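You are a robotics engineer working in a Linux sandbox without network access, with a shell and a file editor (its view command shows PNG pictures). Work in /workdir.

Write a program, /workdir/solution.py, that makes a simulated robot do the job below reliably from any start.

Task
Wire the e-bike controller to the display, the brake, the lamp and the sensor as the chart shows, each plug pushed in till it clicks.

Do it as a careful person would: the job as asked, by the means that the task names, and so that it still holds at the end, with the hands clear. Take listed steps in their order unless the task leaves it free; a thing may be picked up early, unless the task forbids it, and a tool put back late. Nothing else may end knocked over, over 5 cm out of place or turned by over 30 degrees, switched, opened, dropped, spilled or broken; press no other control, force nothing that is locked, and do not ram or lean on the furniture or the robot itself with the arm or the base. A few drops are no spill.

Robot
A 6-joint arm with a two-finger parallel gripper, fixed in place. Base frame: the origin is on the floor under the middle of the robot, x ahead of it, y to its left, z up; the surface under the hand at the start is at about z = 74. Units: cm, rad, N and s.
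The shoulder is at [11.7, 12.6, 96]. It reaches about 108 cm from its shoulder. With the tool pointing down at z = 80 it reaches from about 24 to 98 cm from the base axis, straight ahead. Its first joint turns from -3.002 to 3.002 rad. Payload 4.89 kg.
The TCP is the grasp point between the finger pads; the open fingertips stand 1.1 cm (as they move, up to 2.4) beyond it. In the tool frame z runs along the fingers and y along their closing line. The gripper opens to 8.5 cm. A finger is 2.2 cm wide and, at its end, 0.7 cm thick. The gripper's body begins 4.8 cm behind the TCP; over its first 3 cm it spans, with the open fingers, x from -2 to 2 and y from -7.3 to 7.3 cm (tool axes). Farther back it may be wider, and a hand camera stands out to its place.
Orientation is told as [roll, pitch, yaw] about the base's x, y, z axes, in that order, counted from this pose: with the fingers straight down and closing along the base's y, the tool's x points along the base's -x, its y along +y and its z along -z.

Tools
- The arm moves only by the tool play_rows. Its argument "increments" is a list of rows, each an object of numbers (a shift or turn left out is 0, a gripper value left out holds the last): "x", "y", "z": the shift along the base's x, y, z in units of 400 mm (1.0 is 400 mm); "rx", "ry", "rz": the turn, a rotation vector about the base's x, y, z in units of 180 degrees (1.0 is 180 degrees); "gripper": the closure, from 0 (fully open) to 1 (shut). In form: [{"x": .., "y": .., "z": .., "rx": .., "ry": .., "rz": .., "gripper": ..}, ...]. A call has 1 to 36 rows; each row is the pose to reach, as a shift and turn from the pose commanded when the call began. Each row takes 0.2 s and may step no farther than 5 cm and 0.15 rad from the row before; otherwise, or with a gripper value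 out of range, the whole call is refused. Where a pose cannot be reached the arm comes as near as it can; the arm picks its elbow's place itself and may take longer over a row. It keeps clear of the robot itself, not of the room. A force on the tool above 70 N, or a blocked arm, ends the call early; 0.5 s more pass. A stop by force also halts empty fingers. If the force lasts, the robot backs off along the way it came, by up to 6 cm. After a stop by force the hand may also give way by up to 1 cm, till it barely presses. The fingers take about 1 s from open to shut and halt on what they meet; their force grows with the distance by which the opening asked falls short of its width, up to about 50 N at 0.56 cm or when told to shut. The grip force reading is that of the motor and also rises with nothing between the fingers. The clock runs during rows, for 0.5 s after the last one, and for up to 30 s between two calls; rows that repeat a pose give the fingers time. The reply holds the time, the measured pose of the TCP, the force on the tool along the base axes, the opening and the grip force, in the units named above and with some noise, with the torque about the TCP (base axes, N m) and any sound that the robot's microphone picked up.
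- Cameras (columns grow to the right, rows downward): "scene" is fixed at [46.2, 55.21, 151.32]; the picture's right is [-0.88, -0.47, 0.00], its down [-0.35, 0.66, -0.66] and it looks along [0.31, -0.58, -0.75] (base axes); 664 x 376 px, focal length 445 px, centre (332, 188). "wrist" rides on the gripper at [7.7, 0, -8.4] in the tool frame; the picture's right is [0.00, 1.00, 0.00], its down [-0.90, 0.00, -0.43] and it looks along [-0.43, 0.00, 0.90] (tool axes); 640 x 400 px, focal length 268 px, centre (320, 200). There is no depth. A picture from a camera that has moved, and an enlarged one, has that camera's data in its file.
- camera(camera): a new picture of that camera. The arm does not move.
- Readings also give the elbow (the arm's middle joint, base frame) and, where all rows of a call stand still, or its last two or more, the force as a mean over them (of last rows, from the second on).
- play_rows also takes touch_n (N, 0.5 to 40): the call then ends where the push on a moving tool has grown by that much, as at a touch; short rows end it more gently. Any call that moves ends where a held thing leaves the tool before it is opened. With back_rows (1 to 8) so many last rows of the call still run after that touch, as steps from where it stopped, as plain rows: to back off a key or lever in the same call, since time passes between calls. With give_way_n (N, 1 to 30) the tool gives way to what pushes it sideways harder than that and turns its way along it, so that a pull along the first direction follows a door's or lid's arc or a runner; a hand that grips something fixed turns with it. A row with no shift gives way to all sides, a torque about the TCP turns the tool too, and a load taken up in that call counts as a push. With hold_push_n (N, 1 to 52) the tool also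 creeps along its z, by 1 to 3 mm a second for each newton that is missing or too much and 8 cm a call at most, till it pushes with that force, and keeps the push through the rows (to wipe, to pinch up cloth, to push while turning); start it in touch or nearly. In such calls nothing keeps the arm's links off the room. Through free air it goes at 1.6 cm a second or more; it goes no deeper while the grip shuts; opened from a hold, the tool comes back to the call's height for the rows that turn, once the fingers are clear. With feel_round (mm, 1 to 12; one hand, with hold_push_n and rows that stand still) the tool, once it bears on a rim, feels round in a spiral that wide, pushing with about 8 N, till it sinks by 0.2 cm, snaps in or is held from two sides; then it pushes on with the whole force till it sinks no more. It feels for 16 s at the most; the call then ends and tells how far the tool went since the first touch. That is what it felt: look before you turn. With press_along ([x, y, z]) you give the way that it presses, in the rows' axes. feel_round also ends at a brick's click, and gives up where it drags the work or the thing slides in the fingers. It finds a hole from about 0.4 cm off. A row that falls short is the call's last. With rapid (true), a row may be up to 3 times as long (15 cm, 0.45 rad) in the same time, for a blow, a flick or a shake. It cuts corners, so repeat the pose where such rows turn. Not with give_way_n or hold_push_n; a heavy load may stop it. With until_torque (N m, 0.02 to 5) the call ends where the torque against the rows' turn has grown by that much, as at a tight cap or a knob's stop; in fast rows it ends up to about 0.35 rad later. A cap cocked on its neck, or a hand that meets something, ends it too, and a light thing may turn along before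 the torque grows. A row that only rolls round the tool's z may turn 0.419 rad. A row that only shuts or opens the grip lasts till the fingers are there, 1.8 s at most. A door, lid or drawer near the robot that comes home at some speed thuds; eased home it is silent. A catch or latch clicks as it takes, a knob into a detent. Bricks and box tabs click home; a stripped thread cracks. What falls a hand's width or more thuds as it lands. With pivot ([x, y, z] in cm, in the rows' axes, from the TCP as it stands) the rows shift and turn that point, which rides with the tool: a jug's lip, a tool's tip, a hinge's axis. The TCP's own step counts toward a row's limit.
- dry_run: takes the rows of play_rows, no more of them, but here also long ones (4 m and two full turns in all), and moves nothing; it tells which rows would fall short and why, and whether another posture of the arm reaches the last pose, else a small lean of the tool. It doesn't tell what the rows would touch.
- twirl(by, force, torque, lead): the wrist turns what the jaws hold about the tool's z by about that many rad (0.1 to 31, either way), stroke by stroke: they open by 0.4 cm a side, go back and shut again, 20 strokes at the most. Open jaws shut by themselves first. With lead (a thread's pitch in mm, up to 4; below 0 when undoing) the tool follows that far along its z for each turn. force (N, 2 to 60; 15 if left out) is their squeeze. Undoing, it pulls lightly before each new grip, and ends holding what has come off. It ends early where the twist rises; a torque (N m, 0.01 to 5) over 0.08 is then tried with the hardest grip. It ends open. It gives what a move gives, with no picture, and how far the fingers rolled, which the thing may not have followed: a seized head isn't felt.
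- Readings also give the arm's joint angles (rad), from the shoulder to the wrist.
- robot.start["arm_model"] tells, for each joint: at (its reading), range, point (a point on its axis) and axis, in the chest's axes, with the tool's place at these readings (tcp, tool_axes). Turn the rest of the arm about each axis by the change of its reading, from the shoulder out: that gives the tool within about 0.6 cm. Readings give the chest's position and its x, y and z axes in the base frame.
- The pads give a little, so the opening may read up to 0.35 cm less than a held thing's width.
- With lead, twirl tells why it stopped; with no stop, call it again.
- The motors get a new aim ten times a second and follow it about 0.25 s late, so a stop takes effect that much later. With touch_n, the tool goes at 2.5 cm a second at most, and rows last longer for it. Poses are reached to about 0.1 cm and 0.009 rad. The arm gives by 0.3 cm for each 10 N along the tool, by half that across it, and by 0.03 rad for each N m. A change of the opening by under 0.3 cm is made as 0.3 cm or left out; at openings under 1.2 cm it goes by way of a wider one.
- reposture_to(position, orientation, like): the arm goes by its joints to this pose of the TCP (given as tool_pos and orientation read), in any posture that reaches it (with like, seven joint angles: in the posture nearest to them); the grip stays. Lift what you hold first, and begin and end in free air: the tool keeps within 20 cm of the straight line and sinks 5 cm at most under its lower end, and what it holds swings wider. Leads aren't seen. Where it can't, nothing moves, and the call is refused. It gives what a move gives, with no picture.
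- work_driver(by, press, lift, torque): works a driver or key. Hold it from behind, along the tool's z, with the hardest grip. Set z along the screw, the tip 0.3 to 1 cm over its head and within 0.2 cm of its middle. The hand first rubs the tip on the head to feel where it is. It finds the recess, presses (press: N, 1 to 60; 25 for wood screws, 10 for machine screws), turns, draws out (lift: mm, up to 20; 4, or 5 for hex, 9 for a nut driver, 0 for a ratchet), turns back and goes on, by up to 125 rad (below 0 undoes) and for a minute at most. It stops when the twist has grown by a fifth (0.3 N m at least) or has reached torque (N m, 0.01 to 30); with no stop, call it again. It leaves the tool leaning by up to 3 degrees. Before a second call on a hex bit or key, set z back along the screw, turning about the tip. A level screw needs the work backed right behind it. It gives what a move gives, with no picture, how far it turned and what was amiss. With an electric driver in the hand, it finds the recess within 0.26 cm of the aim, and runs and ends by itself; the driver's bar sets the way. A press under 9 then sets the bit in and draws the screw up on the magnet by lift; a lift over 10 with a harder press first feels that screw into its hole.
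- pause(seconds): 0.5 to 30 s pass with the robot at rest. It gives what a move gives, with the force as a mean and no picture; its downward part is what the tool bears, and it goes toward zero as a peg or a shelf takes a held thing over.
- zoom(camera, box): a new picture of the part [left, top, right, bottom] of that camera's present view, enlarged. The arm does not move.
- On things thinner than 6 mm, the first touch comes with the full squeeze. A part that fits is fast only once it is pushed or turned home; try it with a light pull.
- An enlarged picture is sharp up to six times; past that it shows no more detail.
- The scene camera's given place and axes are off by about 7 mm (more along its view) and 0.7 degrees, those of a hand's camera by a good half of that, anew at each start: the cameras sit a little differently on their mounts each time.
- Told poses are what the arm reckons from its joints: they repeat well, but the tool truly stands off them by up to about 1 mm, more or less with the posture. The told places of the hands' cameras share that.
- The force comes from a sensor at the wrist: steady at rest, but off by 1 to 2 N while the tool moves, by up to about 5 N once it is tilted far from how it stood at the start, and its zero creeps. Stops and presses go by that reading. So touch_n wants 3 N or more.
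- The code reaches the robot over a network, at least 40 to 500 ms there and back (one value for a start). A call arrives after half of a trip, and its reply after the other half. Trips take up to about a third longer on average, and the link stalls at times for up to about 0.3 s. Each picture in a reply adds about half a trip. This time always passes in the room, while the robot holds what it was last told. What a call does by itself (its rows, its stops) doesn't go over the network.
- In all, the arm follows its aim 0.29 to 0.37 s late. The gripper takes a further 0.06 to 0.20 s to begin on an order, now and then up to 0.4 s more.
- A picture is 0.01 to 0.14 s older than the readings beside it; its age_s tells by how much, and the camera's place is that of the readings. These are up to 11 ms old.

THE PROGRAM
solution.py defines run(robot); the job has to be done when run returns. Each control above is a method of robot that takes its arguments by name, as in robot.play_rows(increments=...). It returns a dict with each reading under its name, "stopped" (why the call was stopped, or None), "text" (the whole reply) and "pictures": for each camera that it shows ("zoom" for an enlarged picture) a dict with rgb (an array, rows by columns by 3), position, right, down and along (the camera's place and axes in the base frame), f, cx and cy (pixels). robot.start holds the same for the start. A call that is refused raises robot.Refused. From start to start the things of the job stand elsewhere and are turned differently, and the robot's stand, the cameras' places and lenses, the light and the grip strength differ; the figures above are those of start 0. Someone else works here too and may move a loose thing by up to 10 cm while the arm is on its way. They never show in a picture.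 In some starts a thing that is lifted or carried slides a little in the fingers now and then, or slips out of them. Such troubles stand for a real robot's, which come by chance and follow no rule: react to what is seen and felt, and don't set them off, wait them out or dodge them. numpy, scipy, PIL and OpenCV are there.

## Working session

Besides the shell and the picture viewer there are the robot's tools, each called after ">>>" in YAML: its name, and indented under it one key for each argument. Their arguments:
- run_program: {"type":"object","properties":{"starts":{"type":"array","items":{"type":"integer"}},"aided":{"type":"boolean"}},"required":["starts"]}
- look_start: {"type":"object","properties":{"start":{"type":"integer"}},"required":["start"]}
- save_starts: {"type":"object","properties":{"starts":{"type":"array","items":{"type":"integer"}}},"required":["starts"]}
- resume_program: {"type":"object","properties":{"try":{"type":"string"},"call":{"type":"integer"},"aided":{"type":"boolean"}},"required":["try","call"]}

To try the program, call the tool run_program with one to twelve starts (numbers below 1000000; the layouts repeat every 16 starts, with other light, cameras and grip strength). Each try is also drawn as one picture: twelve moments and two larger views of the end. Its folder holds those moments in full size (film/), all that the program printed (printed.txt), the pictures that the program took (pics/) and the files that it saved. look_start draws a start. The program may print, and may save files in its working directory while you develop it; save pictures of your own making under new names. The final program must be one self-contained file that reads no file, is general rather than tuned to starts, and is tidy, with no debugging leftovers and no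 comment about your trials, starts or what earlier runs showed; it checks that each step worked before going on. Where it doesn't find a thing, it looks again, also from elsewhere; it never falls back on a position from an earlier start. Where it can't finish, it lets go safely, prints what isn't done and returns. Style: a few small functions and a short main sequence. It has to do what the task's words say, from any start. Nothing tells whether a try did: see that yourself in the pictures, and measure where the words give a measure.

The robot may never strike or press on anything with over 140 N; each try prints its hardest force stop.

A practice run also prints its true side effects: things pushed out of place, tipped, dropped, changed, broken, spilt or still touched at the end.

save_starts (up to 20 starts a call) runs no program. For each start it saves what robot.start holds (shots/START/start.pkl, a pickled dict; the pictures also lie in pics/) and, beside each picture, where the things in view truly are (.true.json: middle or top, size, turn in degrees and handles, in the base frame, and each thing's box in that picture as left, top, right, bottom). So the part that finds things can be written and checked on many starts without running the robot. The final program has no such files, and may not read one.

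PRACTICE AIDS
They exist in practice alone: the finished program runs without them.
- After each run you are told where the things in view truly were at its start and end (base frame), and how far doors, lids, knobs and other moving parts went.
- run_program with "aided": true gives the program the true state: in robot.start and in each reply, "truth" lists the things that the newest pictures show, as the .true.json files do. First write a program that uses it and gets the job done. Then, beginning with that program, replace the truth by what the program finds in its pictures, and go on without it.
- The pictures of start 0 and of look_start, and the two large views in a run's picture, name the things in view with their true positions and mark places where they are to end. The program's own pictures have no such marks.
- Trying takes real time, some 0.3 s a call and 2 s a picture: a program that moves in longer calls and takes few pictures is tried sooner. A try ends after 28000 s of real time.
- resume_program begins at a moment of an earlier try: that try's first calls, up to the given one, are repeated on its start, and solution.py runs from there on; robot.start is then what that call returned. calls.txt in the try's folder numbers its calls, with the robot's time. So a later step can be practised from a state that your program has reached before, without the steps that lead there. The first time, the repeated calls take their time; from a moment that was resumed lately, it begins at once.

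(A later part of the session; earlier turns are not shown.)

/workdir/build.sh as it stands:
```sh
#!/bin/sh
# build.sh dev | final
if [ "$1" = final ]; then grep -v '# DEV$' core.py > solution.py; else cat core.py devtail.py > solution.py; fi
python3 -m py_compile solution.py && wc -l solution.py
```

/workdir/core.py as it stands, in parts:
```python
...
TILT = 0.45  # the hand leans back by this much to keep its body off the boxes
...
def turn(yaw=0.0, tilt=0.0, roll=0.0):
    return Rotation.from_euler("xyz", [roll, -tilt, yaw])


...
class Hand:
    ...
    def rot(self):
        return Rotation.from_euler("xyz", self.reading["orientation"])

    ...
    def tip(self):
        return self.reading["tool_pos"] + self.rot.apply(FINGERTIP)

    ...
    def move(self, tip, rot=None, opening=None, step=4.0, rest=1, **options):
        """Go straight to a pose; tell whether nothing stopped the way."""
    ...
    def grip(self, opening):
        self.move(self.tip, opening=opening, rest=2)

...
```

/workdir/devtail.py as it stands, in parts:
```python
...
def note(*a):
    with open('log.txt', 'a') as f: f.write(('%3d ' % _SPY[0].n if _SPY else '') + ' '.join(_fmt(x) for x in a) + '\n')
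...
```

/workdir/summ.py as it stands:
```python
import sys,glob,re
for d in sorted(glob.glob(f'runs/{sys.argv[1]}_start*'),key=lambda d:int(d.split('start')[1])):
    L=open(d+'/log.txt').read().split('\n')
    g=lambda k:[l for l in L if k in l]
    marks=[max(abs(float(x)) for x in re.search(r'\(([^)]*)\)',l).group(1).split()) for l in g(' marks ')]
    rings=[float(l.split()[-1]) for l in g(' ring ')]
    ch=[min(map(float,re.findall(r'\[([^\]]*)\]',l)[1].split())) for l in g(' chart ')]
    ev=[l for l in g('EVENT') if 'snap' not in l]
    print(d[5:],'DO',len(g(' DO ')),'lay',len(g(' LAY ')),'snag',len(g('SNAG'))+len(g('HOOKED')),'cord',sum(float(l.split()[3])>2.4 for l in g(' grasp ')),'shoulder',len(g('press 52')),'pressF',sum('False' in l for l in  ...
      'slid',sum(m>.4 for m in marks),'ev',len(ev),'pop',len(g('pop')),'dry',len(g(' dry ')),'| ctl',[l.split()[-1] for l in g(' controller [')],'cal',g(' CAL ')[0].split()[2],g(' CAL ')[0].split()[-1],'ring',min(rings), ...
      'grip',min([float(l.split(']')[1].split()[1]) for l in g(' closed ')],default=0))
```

>>> run_program:
  starts: [28,44,60,35,51,53,59,46,62,36]
  aided: true

```text
start 28: the program ran to its end; ended at 483 s after 266 calls; force stops 0; side effects: none; picture: runs/029_start28/film.png
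truly, at the start (base frame, cm): green lead middle [73.3, 1.3, 74.3]; green plug middle [86.6, -11.4, 74.6], turned -75.0 degrees; green plug middle [78.8, 18.9, 74.6], turned -75.0 degrees; red lead middle [78.3, 10.9, 74.3]; red plug middle [80.8, -1.1, 74.6], turned -112.0 degrees; red plug middle [88.4, 17.8, 74.6], turned -112.0 degrees; blue lead middle [80.0, -29.3, 74.3]; blue plug middle [91.0, -24.8, 74.6], turned -126.0 degrees; blue plug middle [80.3, -41.5, 74.7], turned -123.0 degrees; yellow lead middle [79.7, -35.8, 74.4]; yellow plug middle [88.1, -19.6, 74.6], turned -86.0 degrees; yellow plug middle [90.7, -50.7, 74.6], turned -87.0 degrees
truly, at the end (base frame, cm): green lead middle [79.7, 3.8, 75.1]; green plug middle [90.0, -10.8, 76.8], turned -90.0 degrees; green plug middle [90.0, 18.5, 76.8], turned -90.0 degrees; red lead middle [81.7, -0.2, 75.5]; red plug middle [90.0, -6.3, 76.8], turned -90.0 degrees; red plug middle [90.0, 6.0, 76.8], turned -90.0 degrees; blue lead middle [81.7, -25.6, 75.5]; blue plug middle [90.0, -19.7, 76.8], turned -91.0 degrees; blue plug middle [90.0, -32.0, 76.8], turned -90.0 degrees; yellow lead middle [80.0, -30.5, 75.2]; yellow plug middle [90.0, -15.3, 76.8], turned -90.0 degrees; yellow plug middle [90.0, -44.5, 76.8], turned -90.0 degrees
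All eight plugs have clicked and stand in their sockets.

start 44: the program ran to its end; ended at 468 s after 255 calls; force stops 0; side effects: none; picture: runs/029_start44/film.png
truly, at the start (base frame, cm): green lead middle [73.3, 1.3, 74.3]; green plug middle [86.6, -11.4, 74.6], turned -75.0 degrees; green plug middle [78.8, 18.9, 74.6], turned -75.0 degrees; red lead middle [78.3, 10.9, 74.3]; red plug middle [80.8, -1.1, 74.6], turned -112.0 degrees; red plug middle [88.4, 17.8, 74.6], turned -112.0 degrees; blue lead middle [80.0, -29.4, 74.3]; blue plug middle [91.0, -24.8, 74.6], turned -126.0 degrees; blue plug middle [80.3, -41.6, 74.7], turned -123.0 degrees; yellow lead middle [79.7, -35.8, 74.4]; yellow plug middle [88.0, -19.6, 74.6], turned -86.0 degrees; yellow plug middle [90.7, -50.8, 74.6], turned -87.0 degrees
truly, at the end (base frame, cm): green lead middle [79.7, 3.8, 75.1]; green plug middle [90.0, -10.8, 76.8], turned -90.0 degrees; green plug middle [90.0, 18.5, 76.8], turned -90.0 degrees; red lead middle [81.7, -0.2, 75.5]; red plug middle [90.0, -6.3, 76.8], turned -90.0 degrees; red plug middle [90.0, 6.0, 76.8], turned -90.0 degrees; blue lead middle [81.7, -25.6, 75.5]; blue plug middle [90.0, -19.7, 76.8], turned -91.0 degrees; blue plug middle [90.0, -32.0, 76.8], turned -90.0 degrees; yellow lead middle [80.0, -30.5, 75.2]; yellow plug middle [90.0, -15.3, 76.8], turned -90.0 degrees; yellow plug middle [90.0, -44.5, 76.8], turned -90.0 degrees
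All eight plugs have clicked and stand in their sockets.

start 60: the program ran to its end; ended at 625 s after 288 calls; force stops 0; side effects: none; picture: runs/029_start60/film.png
truly, at the start (base frame, cm): green lead middle [73.3, 1.3, 74.3]; green plug middle [86.6, -11.4, 74.6], turned -75.0 degrees; green plug middle [78.8, 18.9, 74.6], turned -75.0 degrees; red lead middle [78.3, 10.9, 74.3]; red plug middle [80.8, -1.1, 74.6], turned -112.0 degrees; red plug middle [88.4, 17.8, 74.6], turned -112.0 degrees; blue lead middle [80.0, -29.4, 74.3]; blue plug middle [91.0, -24.8, 74.6], turned -126.0 degrees; blue plug middle [80.3, -41.6, 74.7], turned -123.0 degrees; yellow lead middle [79.7, -35.8, 74.4]; yellow plug middle [88.0, -19.6, 74.6], turned -86.0 degrees; yellow plug middle [90.7, -50.8, 74.6], turned -87.0 degrees
truly, at the end (base frame, cm): green lead middle [79.7, 3.8, 75.1]; green plug middle [90.0, -10.8, 76.8], turned -90.0 degrees; green plug middle [90.0, 18.5, 76.8], turned -90.0 degrees; red lead middle [81.7, -0.2, 75.5]; red plug middle [90.0, -6.3, 76.8], turned -90.0 degrees; red plug middle [90.0, 6.0, 76.8], turned -90.0 degrees; blue lead middle [81.7, -25.5, 75.5]; blue plug middle [90.0, -19.7, 76.8], turned -91.0 degrees; blue plug middle [90.0, -32.0, 76.8], turned -90.0 degrees; yellow lead middle [80.0, -30.4, 75.2]; yellow plug middle [90.0, -15.3, 76.8], turned -90.0 degrees; yellow plug middle [90.0, -44.5, 76.8], turned -90.0 degrees
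All eight plugs have clicked and stand in their sockets.

start 35: the program ran to its end; ended at 423 s after 247 calls; force stops 0; side effects: none; picture: runs/029_start35/film.png
truly, at the start (base frame, cm): green lead middle [70.5, 20.8, 74.3]; green plug middle [81.9, 6.3, 74.6], turned -84.0 degrees; green plug middle [78.5, 37.4, 74.6], turned -84.0 degrees; red lead middle [78.1, 20.2, 74.3]; red plug middle [84.3, 9.7, 74.6], turned -94.0 degrees; red plug middle [85.6, 29.9, 74.6], turned -94.0 degrees; blue lead middle [75.3, -16.9, 74.5]; blue plug middle [82.8, -6.8, 74.6], turned -90.0 degrees; blue plug middle [81.6, -27.0, 74.7], turned -90.0 degrees; yellow lead middle [75.4, -17.0, 74.3]; yellow plug middle [80.8, 0.7, 74.6], turned -75.0 degrees; yellow plug middle [89.0, -29.5, 74.6], turned -75.0 degrees
truly, at the end (base frame, cm): green lead middle [79.7, 18.8, 75.1]; green plug middle [90.0, 4.2, 76.8], turned -90.0 degrees; green plug middle [90.0, 33.5, 76.8], turned -90.0 degrees; red lead middle [81.7, 14.8, 75.4]; red plug middle [90.0, 8.7, 76.8], turned -90.0 degrees; red plug middle [90.0, 21.0, 76.8], turned -90.0 degrees; blue lead middle [81.7, -10.8, 75.5]; blue plug middle [90.0, -4.7, 76.8], turned -91.0 degrees; blue plug middle [90.0, -17.0, 76.8], turned -90.0 degrees; yellow lead middle [79.7, -14.8, 75.1]; yellow plug middle [90.0, -0.2, 76.8], turned -90.0 degrees; yellow plug middle [90.0, -29.5, 76.8], turned -90.0 degrees; wiring chart middle [116.4, 5.5, 87.3], turned -95.0 degrees
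All eight plugs have clicked and stand in their sockets.

start 51: the program ran to its end; ended at 463 s after 243 calls; force stops 0; side effects: none; picture: runs/029_start51/film.png
truly, at the start (base frame, cm): green lead middle [70.5, 20.8, 74.3]; green plug middle [81.9, 6.3, 74.6], turned -84.0 degrees; green plug middle [78.5, 37.4, 74.6], turned -84.0 degrees; red lead middle [78.1, 20.2, 74.3]; red plug middle [84.3, 9.7, 74.6], turned -94.0 degrees; red plug middle [85.6, 29.9, 74.6], turned -94.0 degrees; blue lead middle [75.3, -16.9, 74.5]; blue plug middle [82.8, -6.8, 74.6], turned -90.0 degrees; blue plug middle [81.6, -27.0, 74.7], turned -90.0 degrees; yellow lead middle [75.4, -17.0, 74.3]; yellow plug middle [80.8, 0.7, 74.6], turned -75.0 degrees; yellow plug middle [89.0, -29.5, 74.6], turned -75.0 degrees
truly, at the end (base frame, cm): green lead middle [79.7, 18.9, 75.1]; green plug middle [90.0, 4.3, 76.8], turned -90.0 degrees; green plug middle [90.0, 33.5, 76.8], turned -90.0 degrees; red lead middle [81.7, 14.8, 75.4]; red plug middle [90.0, 8.7, 76.8], turned -90.0 degrees; red plug middle [90.0, 21.0, 76.8], turned -90.0 degrees; blue lead middle [81.7, -10.9, 75.4]; blue plug middle [90.0, -4.7, 76.8], turned -91.0 degrees; blue plug middle [90.0, -17.0, 76.8], turned -90.0 degrees; yellow lead middle [79.7, -14.7, 75.1]; yellow plug middle [90.0, -0.2, 76.8], turned -90.0 degrees; yellow plug middle [90.0, -29.5, 76.8], turned -90.0 degrees
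All eight plugs have clicked and stand in their sockets.

start 53: the program ran to its end; ended at 519 s after 247 calls; force stops 0; side effects: none; picture: runs/029_start53/film.png
truly, at the start (base frame, cm): green lead middle [64.8, 16.6, 72.1]; green plug middle [73.2, 0.7, 74.6], turned -95.0 degrees; green plug middle [74.9, 31.4, 74.7], turned -92.0 degrees; red lead middle [76.8, 22.0, 74.3]; red plug middle [80.8, 10.4, 74.6], turned -105.0 degrees; red plug middle [85.9, 30.1, 74.6], turned -105.0 degrees; blue lead middle [81.5, -6.7, 74.3]; blue plug middle [88.4, 3.4, 74.6], turned -90.0 degrees; blue plug middle [88.2, -17.0, 74.6], turned -90.0 degrees; yellow lead middle [70.7, -15.7, 74.3]; yellow plug middle [82.8, -1.7, 74.7], turned -99.0 degrees; yellow plug middle [78.0, -32.7, 74.6], turned -99.0 degrees
truly, at the end (base frame, cm): green lead middle [79.7, 18.6, 75.2]; green plug middle [90.0, 4.2, 76.8], turned -90.0 degrees; green plug middle [90.0, 33.5, 76.8], turned -90.0 degrees; red lead middle [81.7, 14.8, 75.4]; red plug middle [90.0, 8.7, 76.8], turned -90.0 degrees; red plug middle [90.0, 21.0, 76.8], turned -90.0 degrees; blue lead middle [81.7, -10.8, 75.4]; blue plug middle [90.0, -4.8, 76.8], turned -90.0 degrees; blue plug middle [90.0, -17.0, 76.8], turned -90.0 degrees; yellow lead middle [79.7, -14.8, 75.1]; yellow plug middle [90.0, -0.3, 76.8], turned -90.0 degrees; yellow plug middle [90.0, -29.5, 76.8], turned -90.0 degrees
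All eight plugs have clicked and stand in their sockets.

start 59: the program ran to its end; ended at 489 s after 244 calls; force stops 0; side effects: none; picture: runs/029_start59/film.png
truly, at the start (base frame, cm): green lead middle [69.0, 0.9, 74.2]; green plug middle [82.4, -11.7, 74.6], turned -75.0 degrees; green plug middle [74.5, 18.5, 74.6], turned -75.0 degrees; red lead middle [79.5, 9.1, 74.3]; red plug middle [86.3, -1.0, 74.6], turned -90.0 degrees; red plug middle [86.2, 19.3, 74.6], turned -90.0 degrees; blue lead middle [79.3, -28.9, 74.3]; blue plug middle [89.5, -22.2, 74.6], turned -113.0 degrees; blue plug middle [81.6, -40.9, 74.6], turned -113.0 degrees; yellow lead middle [75.1, -34.6, 74.3]; yellow plug middle [83.2, -18.1, 74.6], turned -84.0 degrees; yellow plug middle [86.3, -49.2, 74.6], turned -84.0 degrees
truly, at the end (base frame, cm): green lead middle [79.7, 3.8, 75.1]; green plug middle [90.0, -10.8, 76.8], turned -90.0 degrees; green plug middle [90.0, 18.5, 76.8], turned -90.0 degrees; red lead middle [81.7, -0.2, 75.5]; red plug middle [90.0, -6.3, 76.8], turned -90.0 degrees; red plug middle [90.0, 6.0, 76.8], turned -90.0 degrees; blue lead middle [81.7, -25.8, 75.6]; blue plug middle [90.0, -19.8, 76.8], turned -90.0 degrees; blue plug middle [90.0, -32.0, 76.8], turned -90.0 degrees; yellow lead middle [79.7, -29.8, 75.1]; yellow plug middle [90.0, -15.3, 76.8], turned -90.0 degrees; yellow plug middle [90.0, -44.5, 76.8], turned -90.0 degrees
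All eight plugs have clicked and stand in their sockets.

start 46: the program ran to its end; ended at 506 s after 257 calls; force stops 0; side effects: none; picture: runs/029_start46/film.png
truly, at the start (base frame, cm): green lead middle [70.9, 23.5, 74.4]; green plug middle [79.0, 6.6, 74.6], turned -98.0 degrees; green plug middle [82.5, 37.8, 74.6], turned -97.0 degrees; red lead middle [68.5, 14.8, 74.3]; red plug middle [72.0, 3.3, 74.6], turned -106.0 degrees; red plug middle [78.1, 22.6, 74.6], turned -105.0 degrees; blue lead middle [73.4, -20.1, 74.3]; blue plug middle [78.0, -8.8, 74.6], turned -79.0 degrees; blue plug middle [82.1, -28.7, 74.6], turned -78.0 degrees; yellow lead middle [69.7, -17.8, 74.3]; yellow plug middle [79.3, -2.1, 74.6], turned -89.0 degrees; yellow plug middle [79.6, -33.4, 74.6], turned -89.0 degrees
truly, at the end (base frame, cm): green lead middle [80.1, 19.5, 75.1]; green plug middle [90.0, 4.2, 76.8], turned -90.0 degrees; green plug middle [90.0, 33.5, 76.8], turned -91.0 degrees; red lead middle [81.7, 14.6, 75.5]; red plug middle [90.0, 8.7, 76.8], turned -89.0 degrees; red plug middle [90.0, 21.0, 76.8], turned -91.0 degrees; blue lead middle [81.7, -10.8, 75.4]; blue plug middle [90.0, -4.8, 76.8], turned -90.0 degrees; blue plug middle [90.0, -17.0, 76.8], turned -90.0 degrees; yellow lead middle [79.7, -14.8, 75.1]; yellow plug middle [90.0, -0.3, 76.8], turned -90.0 degrees; yellow plug middle [90.0, -29.5, 76.8], turned -90.0 degrees
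All eight plugs have clicked and stand in their sockets.

start 62: the program ran to its end; ended at 467 s after 245 calls; force stops 0; side effects: none; picture: runs/029_start62/film.png
truly, at the start (base frame, cm): green lead middle [70.9, 23.5, 74.4]; green plug middle [79.0, 6.6, 74.6], turned -98.0 degrees; green plug middle [82.5, 37.8, 74.6], turned -97.0 degrees; red lead middle [68.5, 14.8, 74.3]; red plug middle [72.0, 3.3, 74.6], turned -106.0 degrees; red plug middle [78.1, 22.6, 74.6], turned -105.0 degrees; blue lead middle [73.4, -20.1, 74.3]; blue plug middle [78.0, -8.8, 74.6], turned -79.0 degrees; blue plug middle [82.1, -28.7, 74.6], turned -78.0 degrees; yellow lead middle [69.7, -17.8, 74.3]; yellow plug middle [79.3, -2.1, 74.6], turned -89.0 degrees; yellow plug middle [79.6, -33.4, 74.6], turned -89.0 degrees
truly, at the end (base frame, cm): green lead middle [80.0, 19.6, 75.1]; green plug middle [90.0, 4.2, 76.8], turned -90.0 degrees; green plug middle [90.0, 33.5, 76.8], turned -90.0 degrees; red lead middle [81.7, 14.6, 75.5]; red plug middle [90.0, 8.7, 76.8], turned -90.0 degrees; red plug middle [90.0, 21.0, 76.8], turned -91.0 degrees; blue lead middle [81.7, -10.8, 75.5]; blue plug middle [90.0, -4.8, 76.8], turned -90.0 degrees; blue plug middle [90.0, -17.0, 76.8], turned -90.0 degrees; yellow lead middle [79.7, -14.8, 75.1]; yellow plug middle [90.0, -0.3, 76.8], turned -90.0 degrees; yellow plug middle [90.0, -29.5, 76.8], turned -90.0 degrees
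All eight plugs have clicked and stand in their sockets.

start 36: the program ran to its end; ended at 451 s after 248 calls; force stops 0; side effects: none; picture: runs/029_start36/film.png
truly, at the start (base frame, cm): green lead middle [71.2, 15.0, 74.3]; green plug middle [82.4, 0.3, 74.6], turned -85.0 degrees; green plug middle [79.5, 31.4, 74.6], turned -85.0 degrees; red lead middle [74.4, 20.3, 74.3]; red plug middle [77.5, 8.5, 74.6], turned -109.0 degrees; red plug middle [84.2, 27.6, 74.6], turned -109.0 degrees; blue lead middle [69.1, -15.8, 74.5]; blue plug middle [80.4, -9.7, 74.6], turned -112.0 degrees; blue plug middle [69.8, -28.0, 74.7], turned -120.0 degrees; yellow lead middle [69.8, -20.1, 74.3]; yellow plug middle [78.1, -3.5, 74.6], turned -82.0 degrees; yellow plug middle [81.2, -34.7, 74.6], turned -84.0 degrees
truly, at the end (base frame, cm): green lead middle [74.7, 13.8, 75.1]; green plug middle [85.0, -0.8, 76.8], turned -90.0 degrees; green plug middle [85.0, 28.5, 76.8], turned -90.0 degrees; red lead middle [76.7, 9.8, 75.4]; red plug middle [85.0, 3.7, 76.8], turned -90.0 degrees; red plug middle [85.0, 16.0, 76.8], turned -90.0 degrees; blue lead middle [76.7, -15.8, 75.7]; blue plug middle [85.0, -9.7, 76.8], turned -90.0 degrees; blue plug middle [85.0, -22.0, 76.8], turned -90.0 degrees; yellow lead middle [74.7, -19.8, 75.1]; yellow plug middle [85.0, -5.2, 76.8], turned -90.0 degrees; yellow plug middle [85.0, -34.5, 76.8], turned -90.0 degrees; wiring chart middle [111.3, -6.2, 87.3], turned -86.0 degrees
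All eight plugs have clicked and stand in their sockets.
```

```bash
cd /workdir && python3 summ.py 029
```

```text
029_start28 DO 9 lay 0 snag 0 cord 1 shoulder 1 pressF 1 slid 0 ev 0 pop 0 dry 0 | ctl ['0.79'] cal 28 1.83 ring 0.88 4 chart [0.93] grip 44.6
029_start35 DO 8 lay 0 snag 0 cord 0 shoulder 0 pressF 0 slid 0 ev 0 pop 0 dry 0 | ctl ['0.83'] cal 28 1.67 ring 0.9 4 chart [0.92] grip 44.6
029_start36 DO 8 lay 0 snag 0 cord 0 shoulder 0 pressF 0 slid 0 ev 1 pop 0 dry 0 | ctl ['0.84'] cal 28 0.91 ring 0.88 4 chart [0.93] grip 54.3
029_start44 DO 9 lay 0 snag 0 cord 1 shoulder 0 pressF 0 slid 0 ev 0 pop 0 dry 0 | ctl ['0.81'] cal 28 1.02 ring 0.89 4 chart [0.92] grip 42.2
029_start46 DO 8 lay 0 snag 0 cord 0 shoulder 1 pressF 1 slid 0 ev 0 pop 0 dry 0 | ctl ['0.81'] cal 28 1.16 ring 0.93 4 chart [0.95] grip 44.4
029_start51 DO 8 lay 0 snag 0 cord 0 shoulder 0 pressF 0 slid 0 ev 0 pop 0 dry 0 | ctl ['0.79'] cal 28 1.05 ring 0.9 4 chart [0.94] grip 45.4
029_start53 DO 8 lay 0 snag 0 cord 0 shoulder 0 pressF 0 slid 0 ev 0 pop 0 dry 0 | ctl ['0.80'] cal 28 1.06 ring 0.82 4 chart [0.9] grip 50.5
029_start59 DO 8 lay 0 snag 0 cord 0 shoulder 0 pressF 0 slid 0 ev 0 pop 0 dry 0 | ctl ['0.82'] cal 28 1.40 ring 0.93 4 chart [0.26] grip 54.0
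029_start60 DO 10 lay 2 snag 0 cord 0 shoulder 1 pressF 1 slid 0 ev 0 pop 0 dry 0 | ctl ['0.82'] cal 28 1.28 ring 0.89 4 chart [0.94] grip 52.3
029_start62 DO 8 lay 0 snag 0 cord 0 shoulder 0 pressF 0 slid 0 ev 0 pop 0 dry 0 | ctl ['0.78'] cal 28 1.23 ring 0.93 4 chart [0.95] grip 50.0
```

```bash
cd /workdir && cp core.py core_v5.py && cat > faulttail.py <<'EOF'

# ---- dev only: faults of my own making, to exercise the recovery code ----
_carry, _best = carry, best_grasp
_F = {}
def _rng(hand):
    if 'rng' not in _F:
        _F['rng'] = np.random.default_rng(int(abs(hand.mount_error[0]) * 1e3)); _F['left'] = 6
    return _F['rng']
def carry(hand, tip, rot, socket):
    rng = _rng(hand); u = rng.random()
    if _F['left'] and u < 0.3:
        _F['left'] -= 1; f = rng.random(); note("  FAULT drop", f)
        h = socket.pos[2] + 2.8
        hand.move([min(hand.tip[0], socket.pos[0] - 4), hand.tip[1], h], step=1, touch_n=8)
        hand.move(hand.tip + f * (np.r_[tip[:2], h] - hand.tip), step=1.5, touch_n=8)
        hand.grip(3); hand.grip(0)
        return hand.holding
    if _F['left'] and u < 0.5:
        _F['left'] -= 1; a = rng.uniform(-np.pi, np.pi); d = rng.uniform(5, 10)
        to = hand.tip + d * np.array([np.cos(a), np.sin(a), 0]); to[0] = np.clip(to[0], socket.pos[0] - 17, socket.pos[0] - 4)
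        note("  FAULT move", to - hand.tip)
        _carry(hand, to, turn(rng.uniform(-0.7, 0.7), TILT), socket)
        hand.grip(2.5)
        return False
    return _carry(hand, tip, rot, socket)
_pick = pick_up
def pick_up(hand, job):
    taken = _pick(hand, job); rng = _rng(hand)
    if taken and taken[0].square and rng.random() < 0.25:
        off = np.array([rng.uniform(-0.7, 0.7), 0, rng.uniform(-0.35, 0.35)]); note("  FAULT slide", off)
        hand.grip(2.0); hand.move(hand.tip + hand.rot.apply(X) * [1, 1, 0] * off[0] + Z * abs(off[2]), step=0.4, touch_n=5); hand.grip(0)
    return taken
EOF
cat core.py devtail.py faulttail.py > solution.py && python3 -m py_compile solution.py
```

```text
(no output)
```

>>> run_program:
  starts: [48,49,50,52,54,55,56,57]
  aided: true

```text
start 48: the program ran to its end; ended at 726 s after 381 calls; force stops 0; side effects: none; picture: runs/030_start48/film.png
truly, at the start (base frame, cm): green lead middle [66.6, 20.4, 74.3]; green plug middle [73.6, 3.4, 74.6], turned -100.0 degrees; green plug middle [78.8, 34.2, 74.6], turned -100.0 degrees; red lead middle [71.4, 19.9, 74.3]; red plug middle [75.8, 8.5, 74.6], turned -103.0 degrees; red plug middle [80.3, 28.3, 74.6], turned -103.0 degrees; blue lead middle [74.1, -17.0, 74.3]; blue plug middle [75.3, -4.8, 74.6], turned -62.0 degrees; blue plug middle [84.9, -22.7, 74.6], turned -62.0 degrees; yellow lead middle [67.0, -13.9, 74.3]; yellow plug middle [81.8, -2.9, 74.6], turned -111.0 degrees; yellow plug middle [70.4, -32.0, 74.6], turned -111.0 degrees
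truly, at the end (base frame, cm): green lead middle [71.6, 21.3, 74.7]; green plug middle [80.3, 7.8, 74.7], turned -98.0 degrees; green plug middle [85.0, 33.5, 76.8], turned -91.0 degrees; red lead middle [76.7, 14.7, 75.3]; red plug middle [85.0, 8.7, 76.7], turned -89.0 degrees; red plug middle [85.0, 21.0, 76.8], turned -91.0 degrees; blue lead middle [76.7, -10.8, 75.4]; blue plug middle [85.0, -4.7, 76.8], turned -91.0 degrees; blue plug middle [85.0, -17.0, 76.8], turned -90.0 degrees; yellow lead middle [74.7, -14.8, 75.1]; yellow plug middle [85.0, -0.3, 76.8], turned -90.0 degrees; yellow plug middle [85.0, -29.5, 76.8], turned -90.0 degrees; wiring chart middle [108.9, 8.8, 87.3], turned -90.0 degrees
Stopped: a plug was not found. Not plugged in: green lead at its controller

start 49: the program ran to its end; ended at 833 s after 376 calls; force stops 0; side effects: none; picture: runs/030_start49/film.png
truly, at the start (base frame, cm): green lead middle [75.5, 21.5, 74.3]; green plug middle [82.3, 4.3, 74.6], turned -101.0 degrees; green plug middle [88.0, 35.1, 74.6], turned -101.0 degrees; red lead middle [75.8, 17.9, 74.3]; red plug middle [82.5, 7.8, 74.6], turned -90.0 degrees; red plug middle [82.6, 28.1, 74.6], turned -90.0 degrees; blue lead middle [75.2, -16.6, 74.3]; blue plug middle [81.2, -5.9, 74.6], turned -86.0 degrees; blue plug middle [82.8, -26.2, 74.6], turned -86.0 degrees; yellow lead middle [72.0, -15.8, 74.3]; yellow plug middle [81.8, -0.2, 74.6], turned -90.0 degrees; yellow plug middle [81.7, -31.5, 74.6], turned -90.0 degrees
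truly, at the end (base frame, cm): green lead middle [79.7, 18.8, 75.1]; green plug middle [90.0, 4.2, 76.8], turned -90.0 degrees; green plug middle [90.0, 33.5, 76.8], turned -90.0 degrees; red lead middle [81.7, 14.7, 75.4]; red plug middle [90.0, 8.7, 76.8], turned -89.0 degrees; red plug middle [90.0, 21.0, 76.8], turned -90.0 degrees; blue lead middle [81.7, -9.9, 75.3]; blue plug middle [90.0, -4.7, 76.8], turned -91.0 degrees; blue plug middle [90.0, -17.0, 76.8], turned -90.0 degrees; yellow lead middle [79.6, -14.8, 75.1]; yellow plug middle [90.0, -0.3, 76.8], turned -90.0 degrees; yellow plug middle [90.0, -29.5, 76.8], turned -90.0 degrees
All eight plugs have clicked and stand in their sockets.

start 50: the program ran to its end; ended at 783 s after 395 calls; force stops 0; side effects: none; picture: runs/030_start50/film.png
truly, at the start (base frame, cm): green lead middle [61.1, 12.1, 74.3]; green plug middle [73.2, -1.8, 74.6], turned -81.0 degrees; green plug middle [68.2, 29.1, 74.6], turned -81.0 degrees; red lead middle [69.8, 16.9, 74.3]; red plug middle [77.5, 7.4, 74.6], turned -85.0 degrees; red plug middle [75.7, 27.6, 74.6], turned -85.0 degrees; blue lead middle [68.1, -16.1, 74.3]; blue plug middle [79.1, -10.7, 74.6], turned -120.0 degrees; blue plug middle [68.9, -28.3, 74.6], turned -120.0 degrees; yellow lead middle [59.0, -21.5, 74.2]; yellow plug middle [69.4, -6.2, 74.6], turned -92.0 degrees; yellow plug middle [68.2, -37.4, 74.6], turned -92.0 degrees
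truly, at the end (base frame, cm): green lead middle [69.6, 13.7, 75.0]; green plug middle [80.0, -0.8, 76.8], turned -90.0 degrees; green plug middle [80.0, 28.5, 76.7], turned -90.0 degrees; red lead middle [71.7, 9.8, 75.5]; red plug middle [80.0, 3.7, 76.8], turned -90.0 degrees; red plug middle [80.0, 16.0, 76.8], turned -90.0 degrees; blue lead middle [71.7, -15.5, 75.4]; blue plug middle [80.0, -9.7, 76.8], turned -91.0 degrees; blue plug middle [80.0, -22.0, 76.8], turned -90.0 degrees; yellow lead middle [69.7, -19.7, 75.1]; yellow plug middle [80.0, -5.3, 76.8], turned -90.0 degrees; yellow plug middle [80.0, -34.5, 76.8], turned -90.0 degrees
All eight plugs have clicked and stand in their sockets.

start 52: the program ran to its end; ended at 618 s after 307 calls; force stops 0; side effects: none; picture: runs/030_start52/film.png
truly, at the start (base frame, cm): green lead middle [71.2, 14.9, 74.3]; green plug middle [82.4, 0.3, 74.6], turned -85.0 degrees; green plug middle [79.5, 31.4, 74.6], turned -85.0 degrees; red lead middle [74.4, 20.3, 74.3]; red plug middle [77.5, 8.4, 74.6], turned -109.0 degrees; red plug middle [84.2, 27.6, 74.6], turned -109.0 degrees; blue lead middle [69.1, -15.9, 74.5]; blue plug middle [80.4, -9.7, 74.6], turned -112.0 degrees; blue plug middle [69.8, -28.1, 74.7], turned -120.0 degrees; yellow lead middle [69.8, -20.1, 74.3]; yellow plug middle [78.1, -3.5, 74.6], turned -82.0 degrees; yellow plug middle [81.2, -34.7, 74.6], turned -84.0 degrees
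truly, at the end (base frame, cm): green lead middle [74.7, 13.8, 75.1]; green plug middle [85.0, -0.8, 76.8], turned -90.0 degrees; green plug middle [85.0, 28.5, 76.8], turned -90.0 degrees; red lead middle [76.7, 9.8, 75.4]; red plug middle [85.0, 3.7, 76.8], turned -90.0 degrees; red plug middle [85.0, 16.0, 76.8], turned -90.0 degrees; blue lead middle [76.7, -15.9, 75.5]; blue plug middle [85.0, -9.7, 76.8], turned -91.0 degrees; blue plug middle [85.0, -22.0, 76.8], turned -90.0 degrees; yellow lead middle [74.7, -19.8, 75.1]; yellow plug middle [85.0, -5.3, 76.8], turned -90.0 degrees; yellow plug middle [85.0, -34.5, 76.8], turned -90.0 degrees
All eight plugs have clicked and stand in their sockets.

start 54: the program ran to its end; ended at 671 s after 373 calls; force stops 0; side effects: none; picture: runs/030_start54/film.png
truly, at the start (base frame, cm): green lead middle [58.6, 8.8, 74.1]; green plug middle [63.6, -9.0, 74.6], turned -106.0 degrees; green plug middle [72.5, 21.0, 74.6], turned -107.0 degrees; red lead middle [66.3, 1.3, 74.3]; red plug middle [76.7, -5.2, 74.6], turned -66.0 degrees; red plug middle [68.4, 13.4, 74.6], turned -66.0 degrees; blue lead middle [60.7, -22.7, 74.3]; blue plug middle [68.4, -13.2, 74.6], turned -95.0 degrees; blue plug middle [66.6, -33.4, 74.7], turned -95.0 degrees; yellow lead middle [66.1, -31.3, 74.3]; yellow plug middle [78.7, -17.8, 74.6], turned -101.0 degrees; yellow plug middle [72.7, -48.5, 74.6], turned -101.0 degrees
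truly, at the end (base frame, cm): green lead middle [69.6, 3.8, 75.0]; green plug middle [80.0, -10.7, 76.7], turned -90.0 degrees; green plug middle [80.0, 18.5, 76.8], turned -90.0 degrees; red lead middle [71.7, -0.2, 75.4]; red plug middle [80.0, -6.3, 76.7], turned -89.0 degrees; red plug middle [80.0, 6.0, 76.8], turned -90.0 degrees; blue lead middle [71.7, -25.9, 75.4]; blue plug middle [80.0, -19.7, 76.8], turned -91.0 degrees; blue plug middle [80.0, -32.0, 76.8], turned -89.0 degrees; yellow lead middle [69.7, -29.8, 75.1]; yellow plug middle [80.0, -15.2, 76.8], turned -90.0 degrees; yellow plug middle [80.0, -44.5, 76.8], turned -90.0 degrees
All eight plugs have clicked and stand in their sockets.

start 55: the program ran to its end; ended at 747 s after 350 calls; force stops 0; side effects: none; picture: runs/030_start55/film.png
truly, at the start (base frame, cm): green lead middle [63.7, 20.0, 74.3]; green plug middle [68.4, 2.1, 74.6], turned -107.0 degrees; green plug middle [77.7, 32.0, 74.6], turned -107.0 degrees; red lead middle [69.9, 11.2, 74.3]; red plug middle [76.9, 1.2, 74.6], turned -89.0 degrees; red plug middle [76.5, 21.5, 74.6], turned -89.0 degrees; blue lead middle [67.8, -20.3, 74.3]; blue plug middle [75.0, -10.5, 74.6], turned -92.0 degrees; blue plug middle [74.2, -30.8, 74.6], turned -92.0 degrees; yellow lead middle [61.8, -24.0, 74.3]; yellow plug middle [68.7, -6.9, 74.6], turned -80.0 degrees; yellow plug middle [74.1, -37.7, 74.6], turned -80.0 degrees
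truly, at the end (base frame, cm): green lead middle [69.7, 13.8, 75.1]; green plug middle [80.0, -0.8, 76.8], turned -90.0 degrees; green plug middle [80.0, 28.5, 76.8], turned -90.0 degrees; red lead middle [71.7, 9.8, 75.5]; red plug middle [80.0, 3.7, 76.8], turned -90.0 degrees; red plug middle [80.0, 16.0, 76.8], turned -91.0 degrees; blue lead middle [76.3, -11.8, 77.7]; blue plug middle [80.0, -9.7, 76.8], turned -93.0 degrees; blue plug middle [80.0, -22.0, 76.8], turned -92.0 degrees; yellow lead middle [69.6, -20.0, 75.2]; yellow plug middle [80.0, -5.3, 76.8], turned -88.0 degrees; yellow plug middle [80.0, -34.5, 76.8], turned -90.0 degrees; wiring chart middle [103.4, -1.2, 87.3], turned -86.0 degrees
All eight plugs have clicked and stand in their sockets.

start 56: the program ran to its end; ended at 865 s after 461 calls; force stops 0; side effects: none; picture: runs/030_start56/film.png
truly, at the start (base frame, cm): green lead middle [67.6, 21.7, 74.3]; green plug middle [75.7, 5.1, 74.6], turned -96.0 degrees; green plug middle [78.9, 36.2, 74.6], turned -96.0 degrees; red lead middle [68.7, 17.9, 74.3]; red plug middle [76.7, 8.6, 74.6], turned -83.0 degrees; red plug middle [74.2, 28.8, 74.6], turned -83.0 degrees; blue lead middle [75.8, -17.5, 74.3]; blue plug middle [78.6, -5.6, 74.6], turned -69.0 degrees; blue plug middle [85.7, -24.6, 74.6], turned -69.0 degrees; yellow lead middle [72.6, -14.2, 74.3]; yellow plug middle [83.2, 0.9, 74.6], turned -93.0 degrees; yellow plug middle [81.5, -30.3, 74.6], turned -93.0 degrees
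truly, at the end (base frame, cm): green lead middle [74.7, 18.9, 75.1]; green plug middle [85.0, 4.2, 76.8], turned -90.0 degrees; green plug middle [84.9, 33.6, 76.8], turned -93.0 degrees; red lead middle [76.7, 14.0, 75.4]; red plug middle [85.0, 8.7, 76.8], turned -89.0 degrees; red plug middle [85.0, 21.0, 76.8], turned -91.0 degrees; blue lead middle [76.7, -10.8, 75.4]; blue plug middle [85.0, -4.8, 76.8], turned -90.0 degrees; blue plug middle [85.0, -17.0, 76.8], turned -90.0 degrees; yellow lead middle [74.7, -14.8, 75.1]; yellow plug middle [85.0, -0.3, 76.8], turned -90.0 degrees; yellow plug middle [85.0, -29.5, 76.8], turned -90.0 degrees
All eight plugs have clicked and stand in their sockets.

start 57: the program ran to its end; ended at 819 s after 418 calls; force stops 0; side effects: none; picture: runs/030_start57/film.png
truly, at the start (base frame, cm): green lead middle [60.1, 14.7, 74.3]; green plug middle [70.3, -0.7, 74.6], turned -88.0 degrees; green plug middle [69.5, 30.6, 74.6], turned -89.0 degrees; red lead middle [64.1, 13.4, 74.3]; red plug middle [72.2, 4.3, 74.6], turned -82.0 degrees; red plug middle [69.5, 24.4, 74.6], turned -82.0 degrees; blue lead middle [64.4, -25.4, 74.3]; blue plug middle [67.1, -13.5, 74.6], turned -69.0 degrees; blue plug middle [74.3, -32.5, 74.6], turned -69.0 degrees; yellow lead middle [60.5, -22.2, 74.3]; yellow plug middle [72.2, -7.9, 74.6], turned -97.0 degrees; yellow plug middle [68.3, -38.9, 74.6], turned -97.0 degrees
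truly, at the end (base frame, cm): green lead middle [69.7, 13.8, 75.1]; green plug middle [80.0, -0.8, 76.8], turned -90.0 degrees; green plug middle [80.0, 28.5, 76.8], turned -91.0 degrees; red lead middle [71.7, 9.7, 75.4]; red plug middle [80.0, 3.7, 76.8], turned -89.0 degrees; red plug middle [80.0, 16.0, 76.8], turned -91.0 degrees; blue lead middle [71.7, -15.8, 75.4]; blue plug middle [80.0, -9.7, 76.8], turned -91.0 degrees; blue plug middle [80.0, -22.0, 76.8], turned -90.0 degrees; yellow lead middle [69.7, -19.8, 75.1]; yellow plug middle [80.0, -5.3, 76.8], turned -90.0 degrees; yellow plug middle [80.0, -34.5, 76.8], turned -90.0 degrees
All eight plugs have clicked and stand in their sockets.
```

```bash
cd /workdir && ./build.sh final; python3 summ.py 030; grep -c FAULT runs/030_start*/log.txt
```

```text
649 solution.py
030_start48 DO 14 lay 3 snag 0 cord 0 shoulder 0 pressF 0 slid 3 ev 1 pop 0 dry 0 | ctl ['0.78'] cal 28 1.08 ring 0.91 4 chart [0.94] grip 48.4
030_start49 DO 14 lay 0 snag 1 cord 0 shoulder 0 pressF 0 slid 0 ev 1 pop 0 dry 0 | ctl ['0.81'] cal 28 1.04 ring 0.89 4 chart [0.93] grip 49.4
030_start50 DO 15 lay 1 snag 0 cord 0 shoulder 0 pressF 0 slid 1 ev 0 pop 0 dry 0 | ctl ['0.79'] cal 28 1.20 ring 0.93 4 chart [0.94] grip 53.1
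030_start52 DO 11 lay 0 snag 0 cord 0 shoulder 0 pressF 0 slid 0 ev 0 pop 0 dry 0 | ctl ['0.84'] cal 28 1.59 ring 0.88 4 chart [0.97] grip 55.3
030_start54 DO 14 lay 0 snag 0 cord 0 shoulder 0 pressF 1 slid 0 ev 0 pop 0 dry 0 | ctl ['0.81'] cal 28 1.63 ring 0.94 4 chart [0.92] grip 44.5
030_start55 DO 14 lay 0 snag 0 cord 0 shoulder 0 pressF 0 slid 0 ev 0 pop 0 dry 0 | ctl ['0.83'] cal 28 1.12 ring 0.93 4 chart [0.96] grip 56.4
030_start56 DO 16 lay 3 snag 0 cord 0 shoulder 0 pressF 9 slid 0 ev 0 pop 0 dry 0 | ctl ['0.80'] cal 28 1.46 ring 0.92 4 chart [0.94] grip 44.6
030_start57 DO 16 lay 3 snag 0 cord 1 shoulder 0 pressF 0 slid 2 ev 0 pop 0 dry 0 | ctl ['0.79'] cal 28 1.18 ring 0.93 4 chart [0.81] grip 56.2
runs/030_start48/log.txt:9
runs/030_start49/log.txt:10
runs/030_start50/log.txt:9
runs/030_start52/log.txt:4
runs/030_start54/log.txt:10
runs/030_start55/log.txt:6
runs/030_start56/log.txt:10
runs/030_start57/log.txt:11
```

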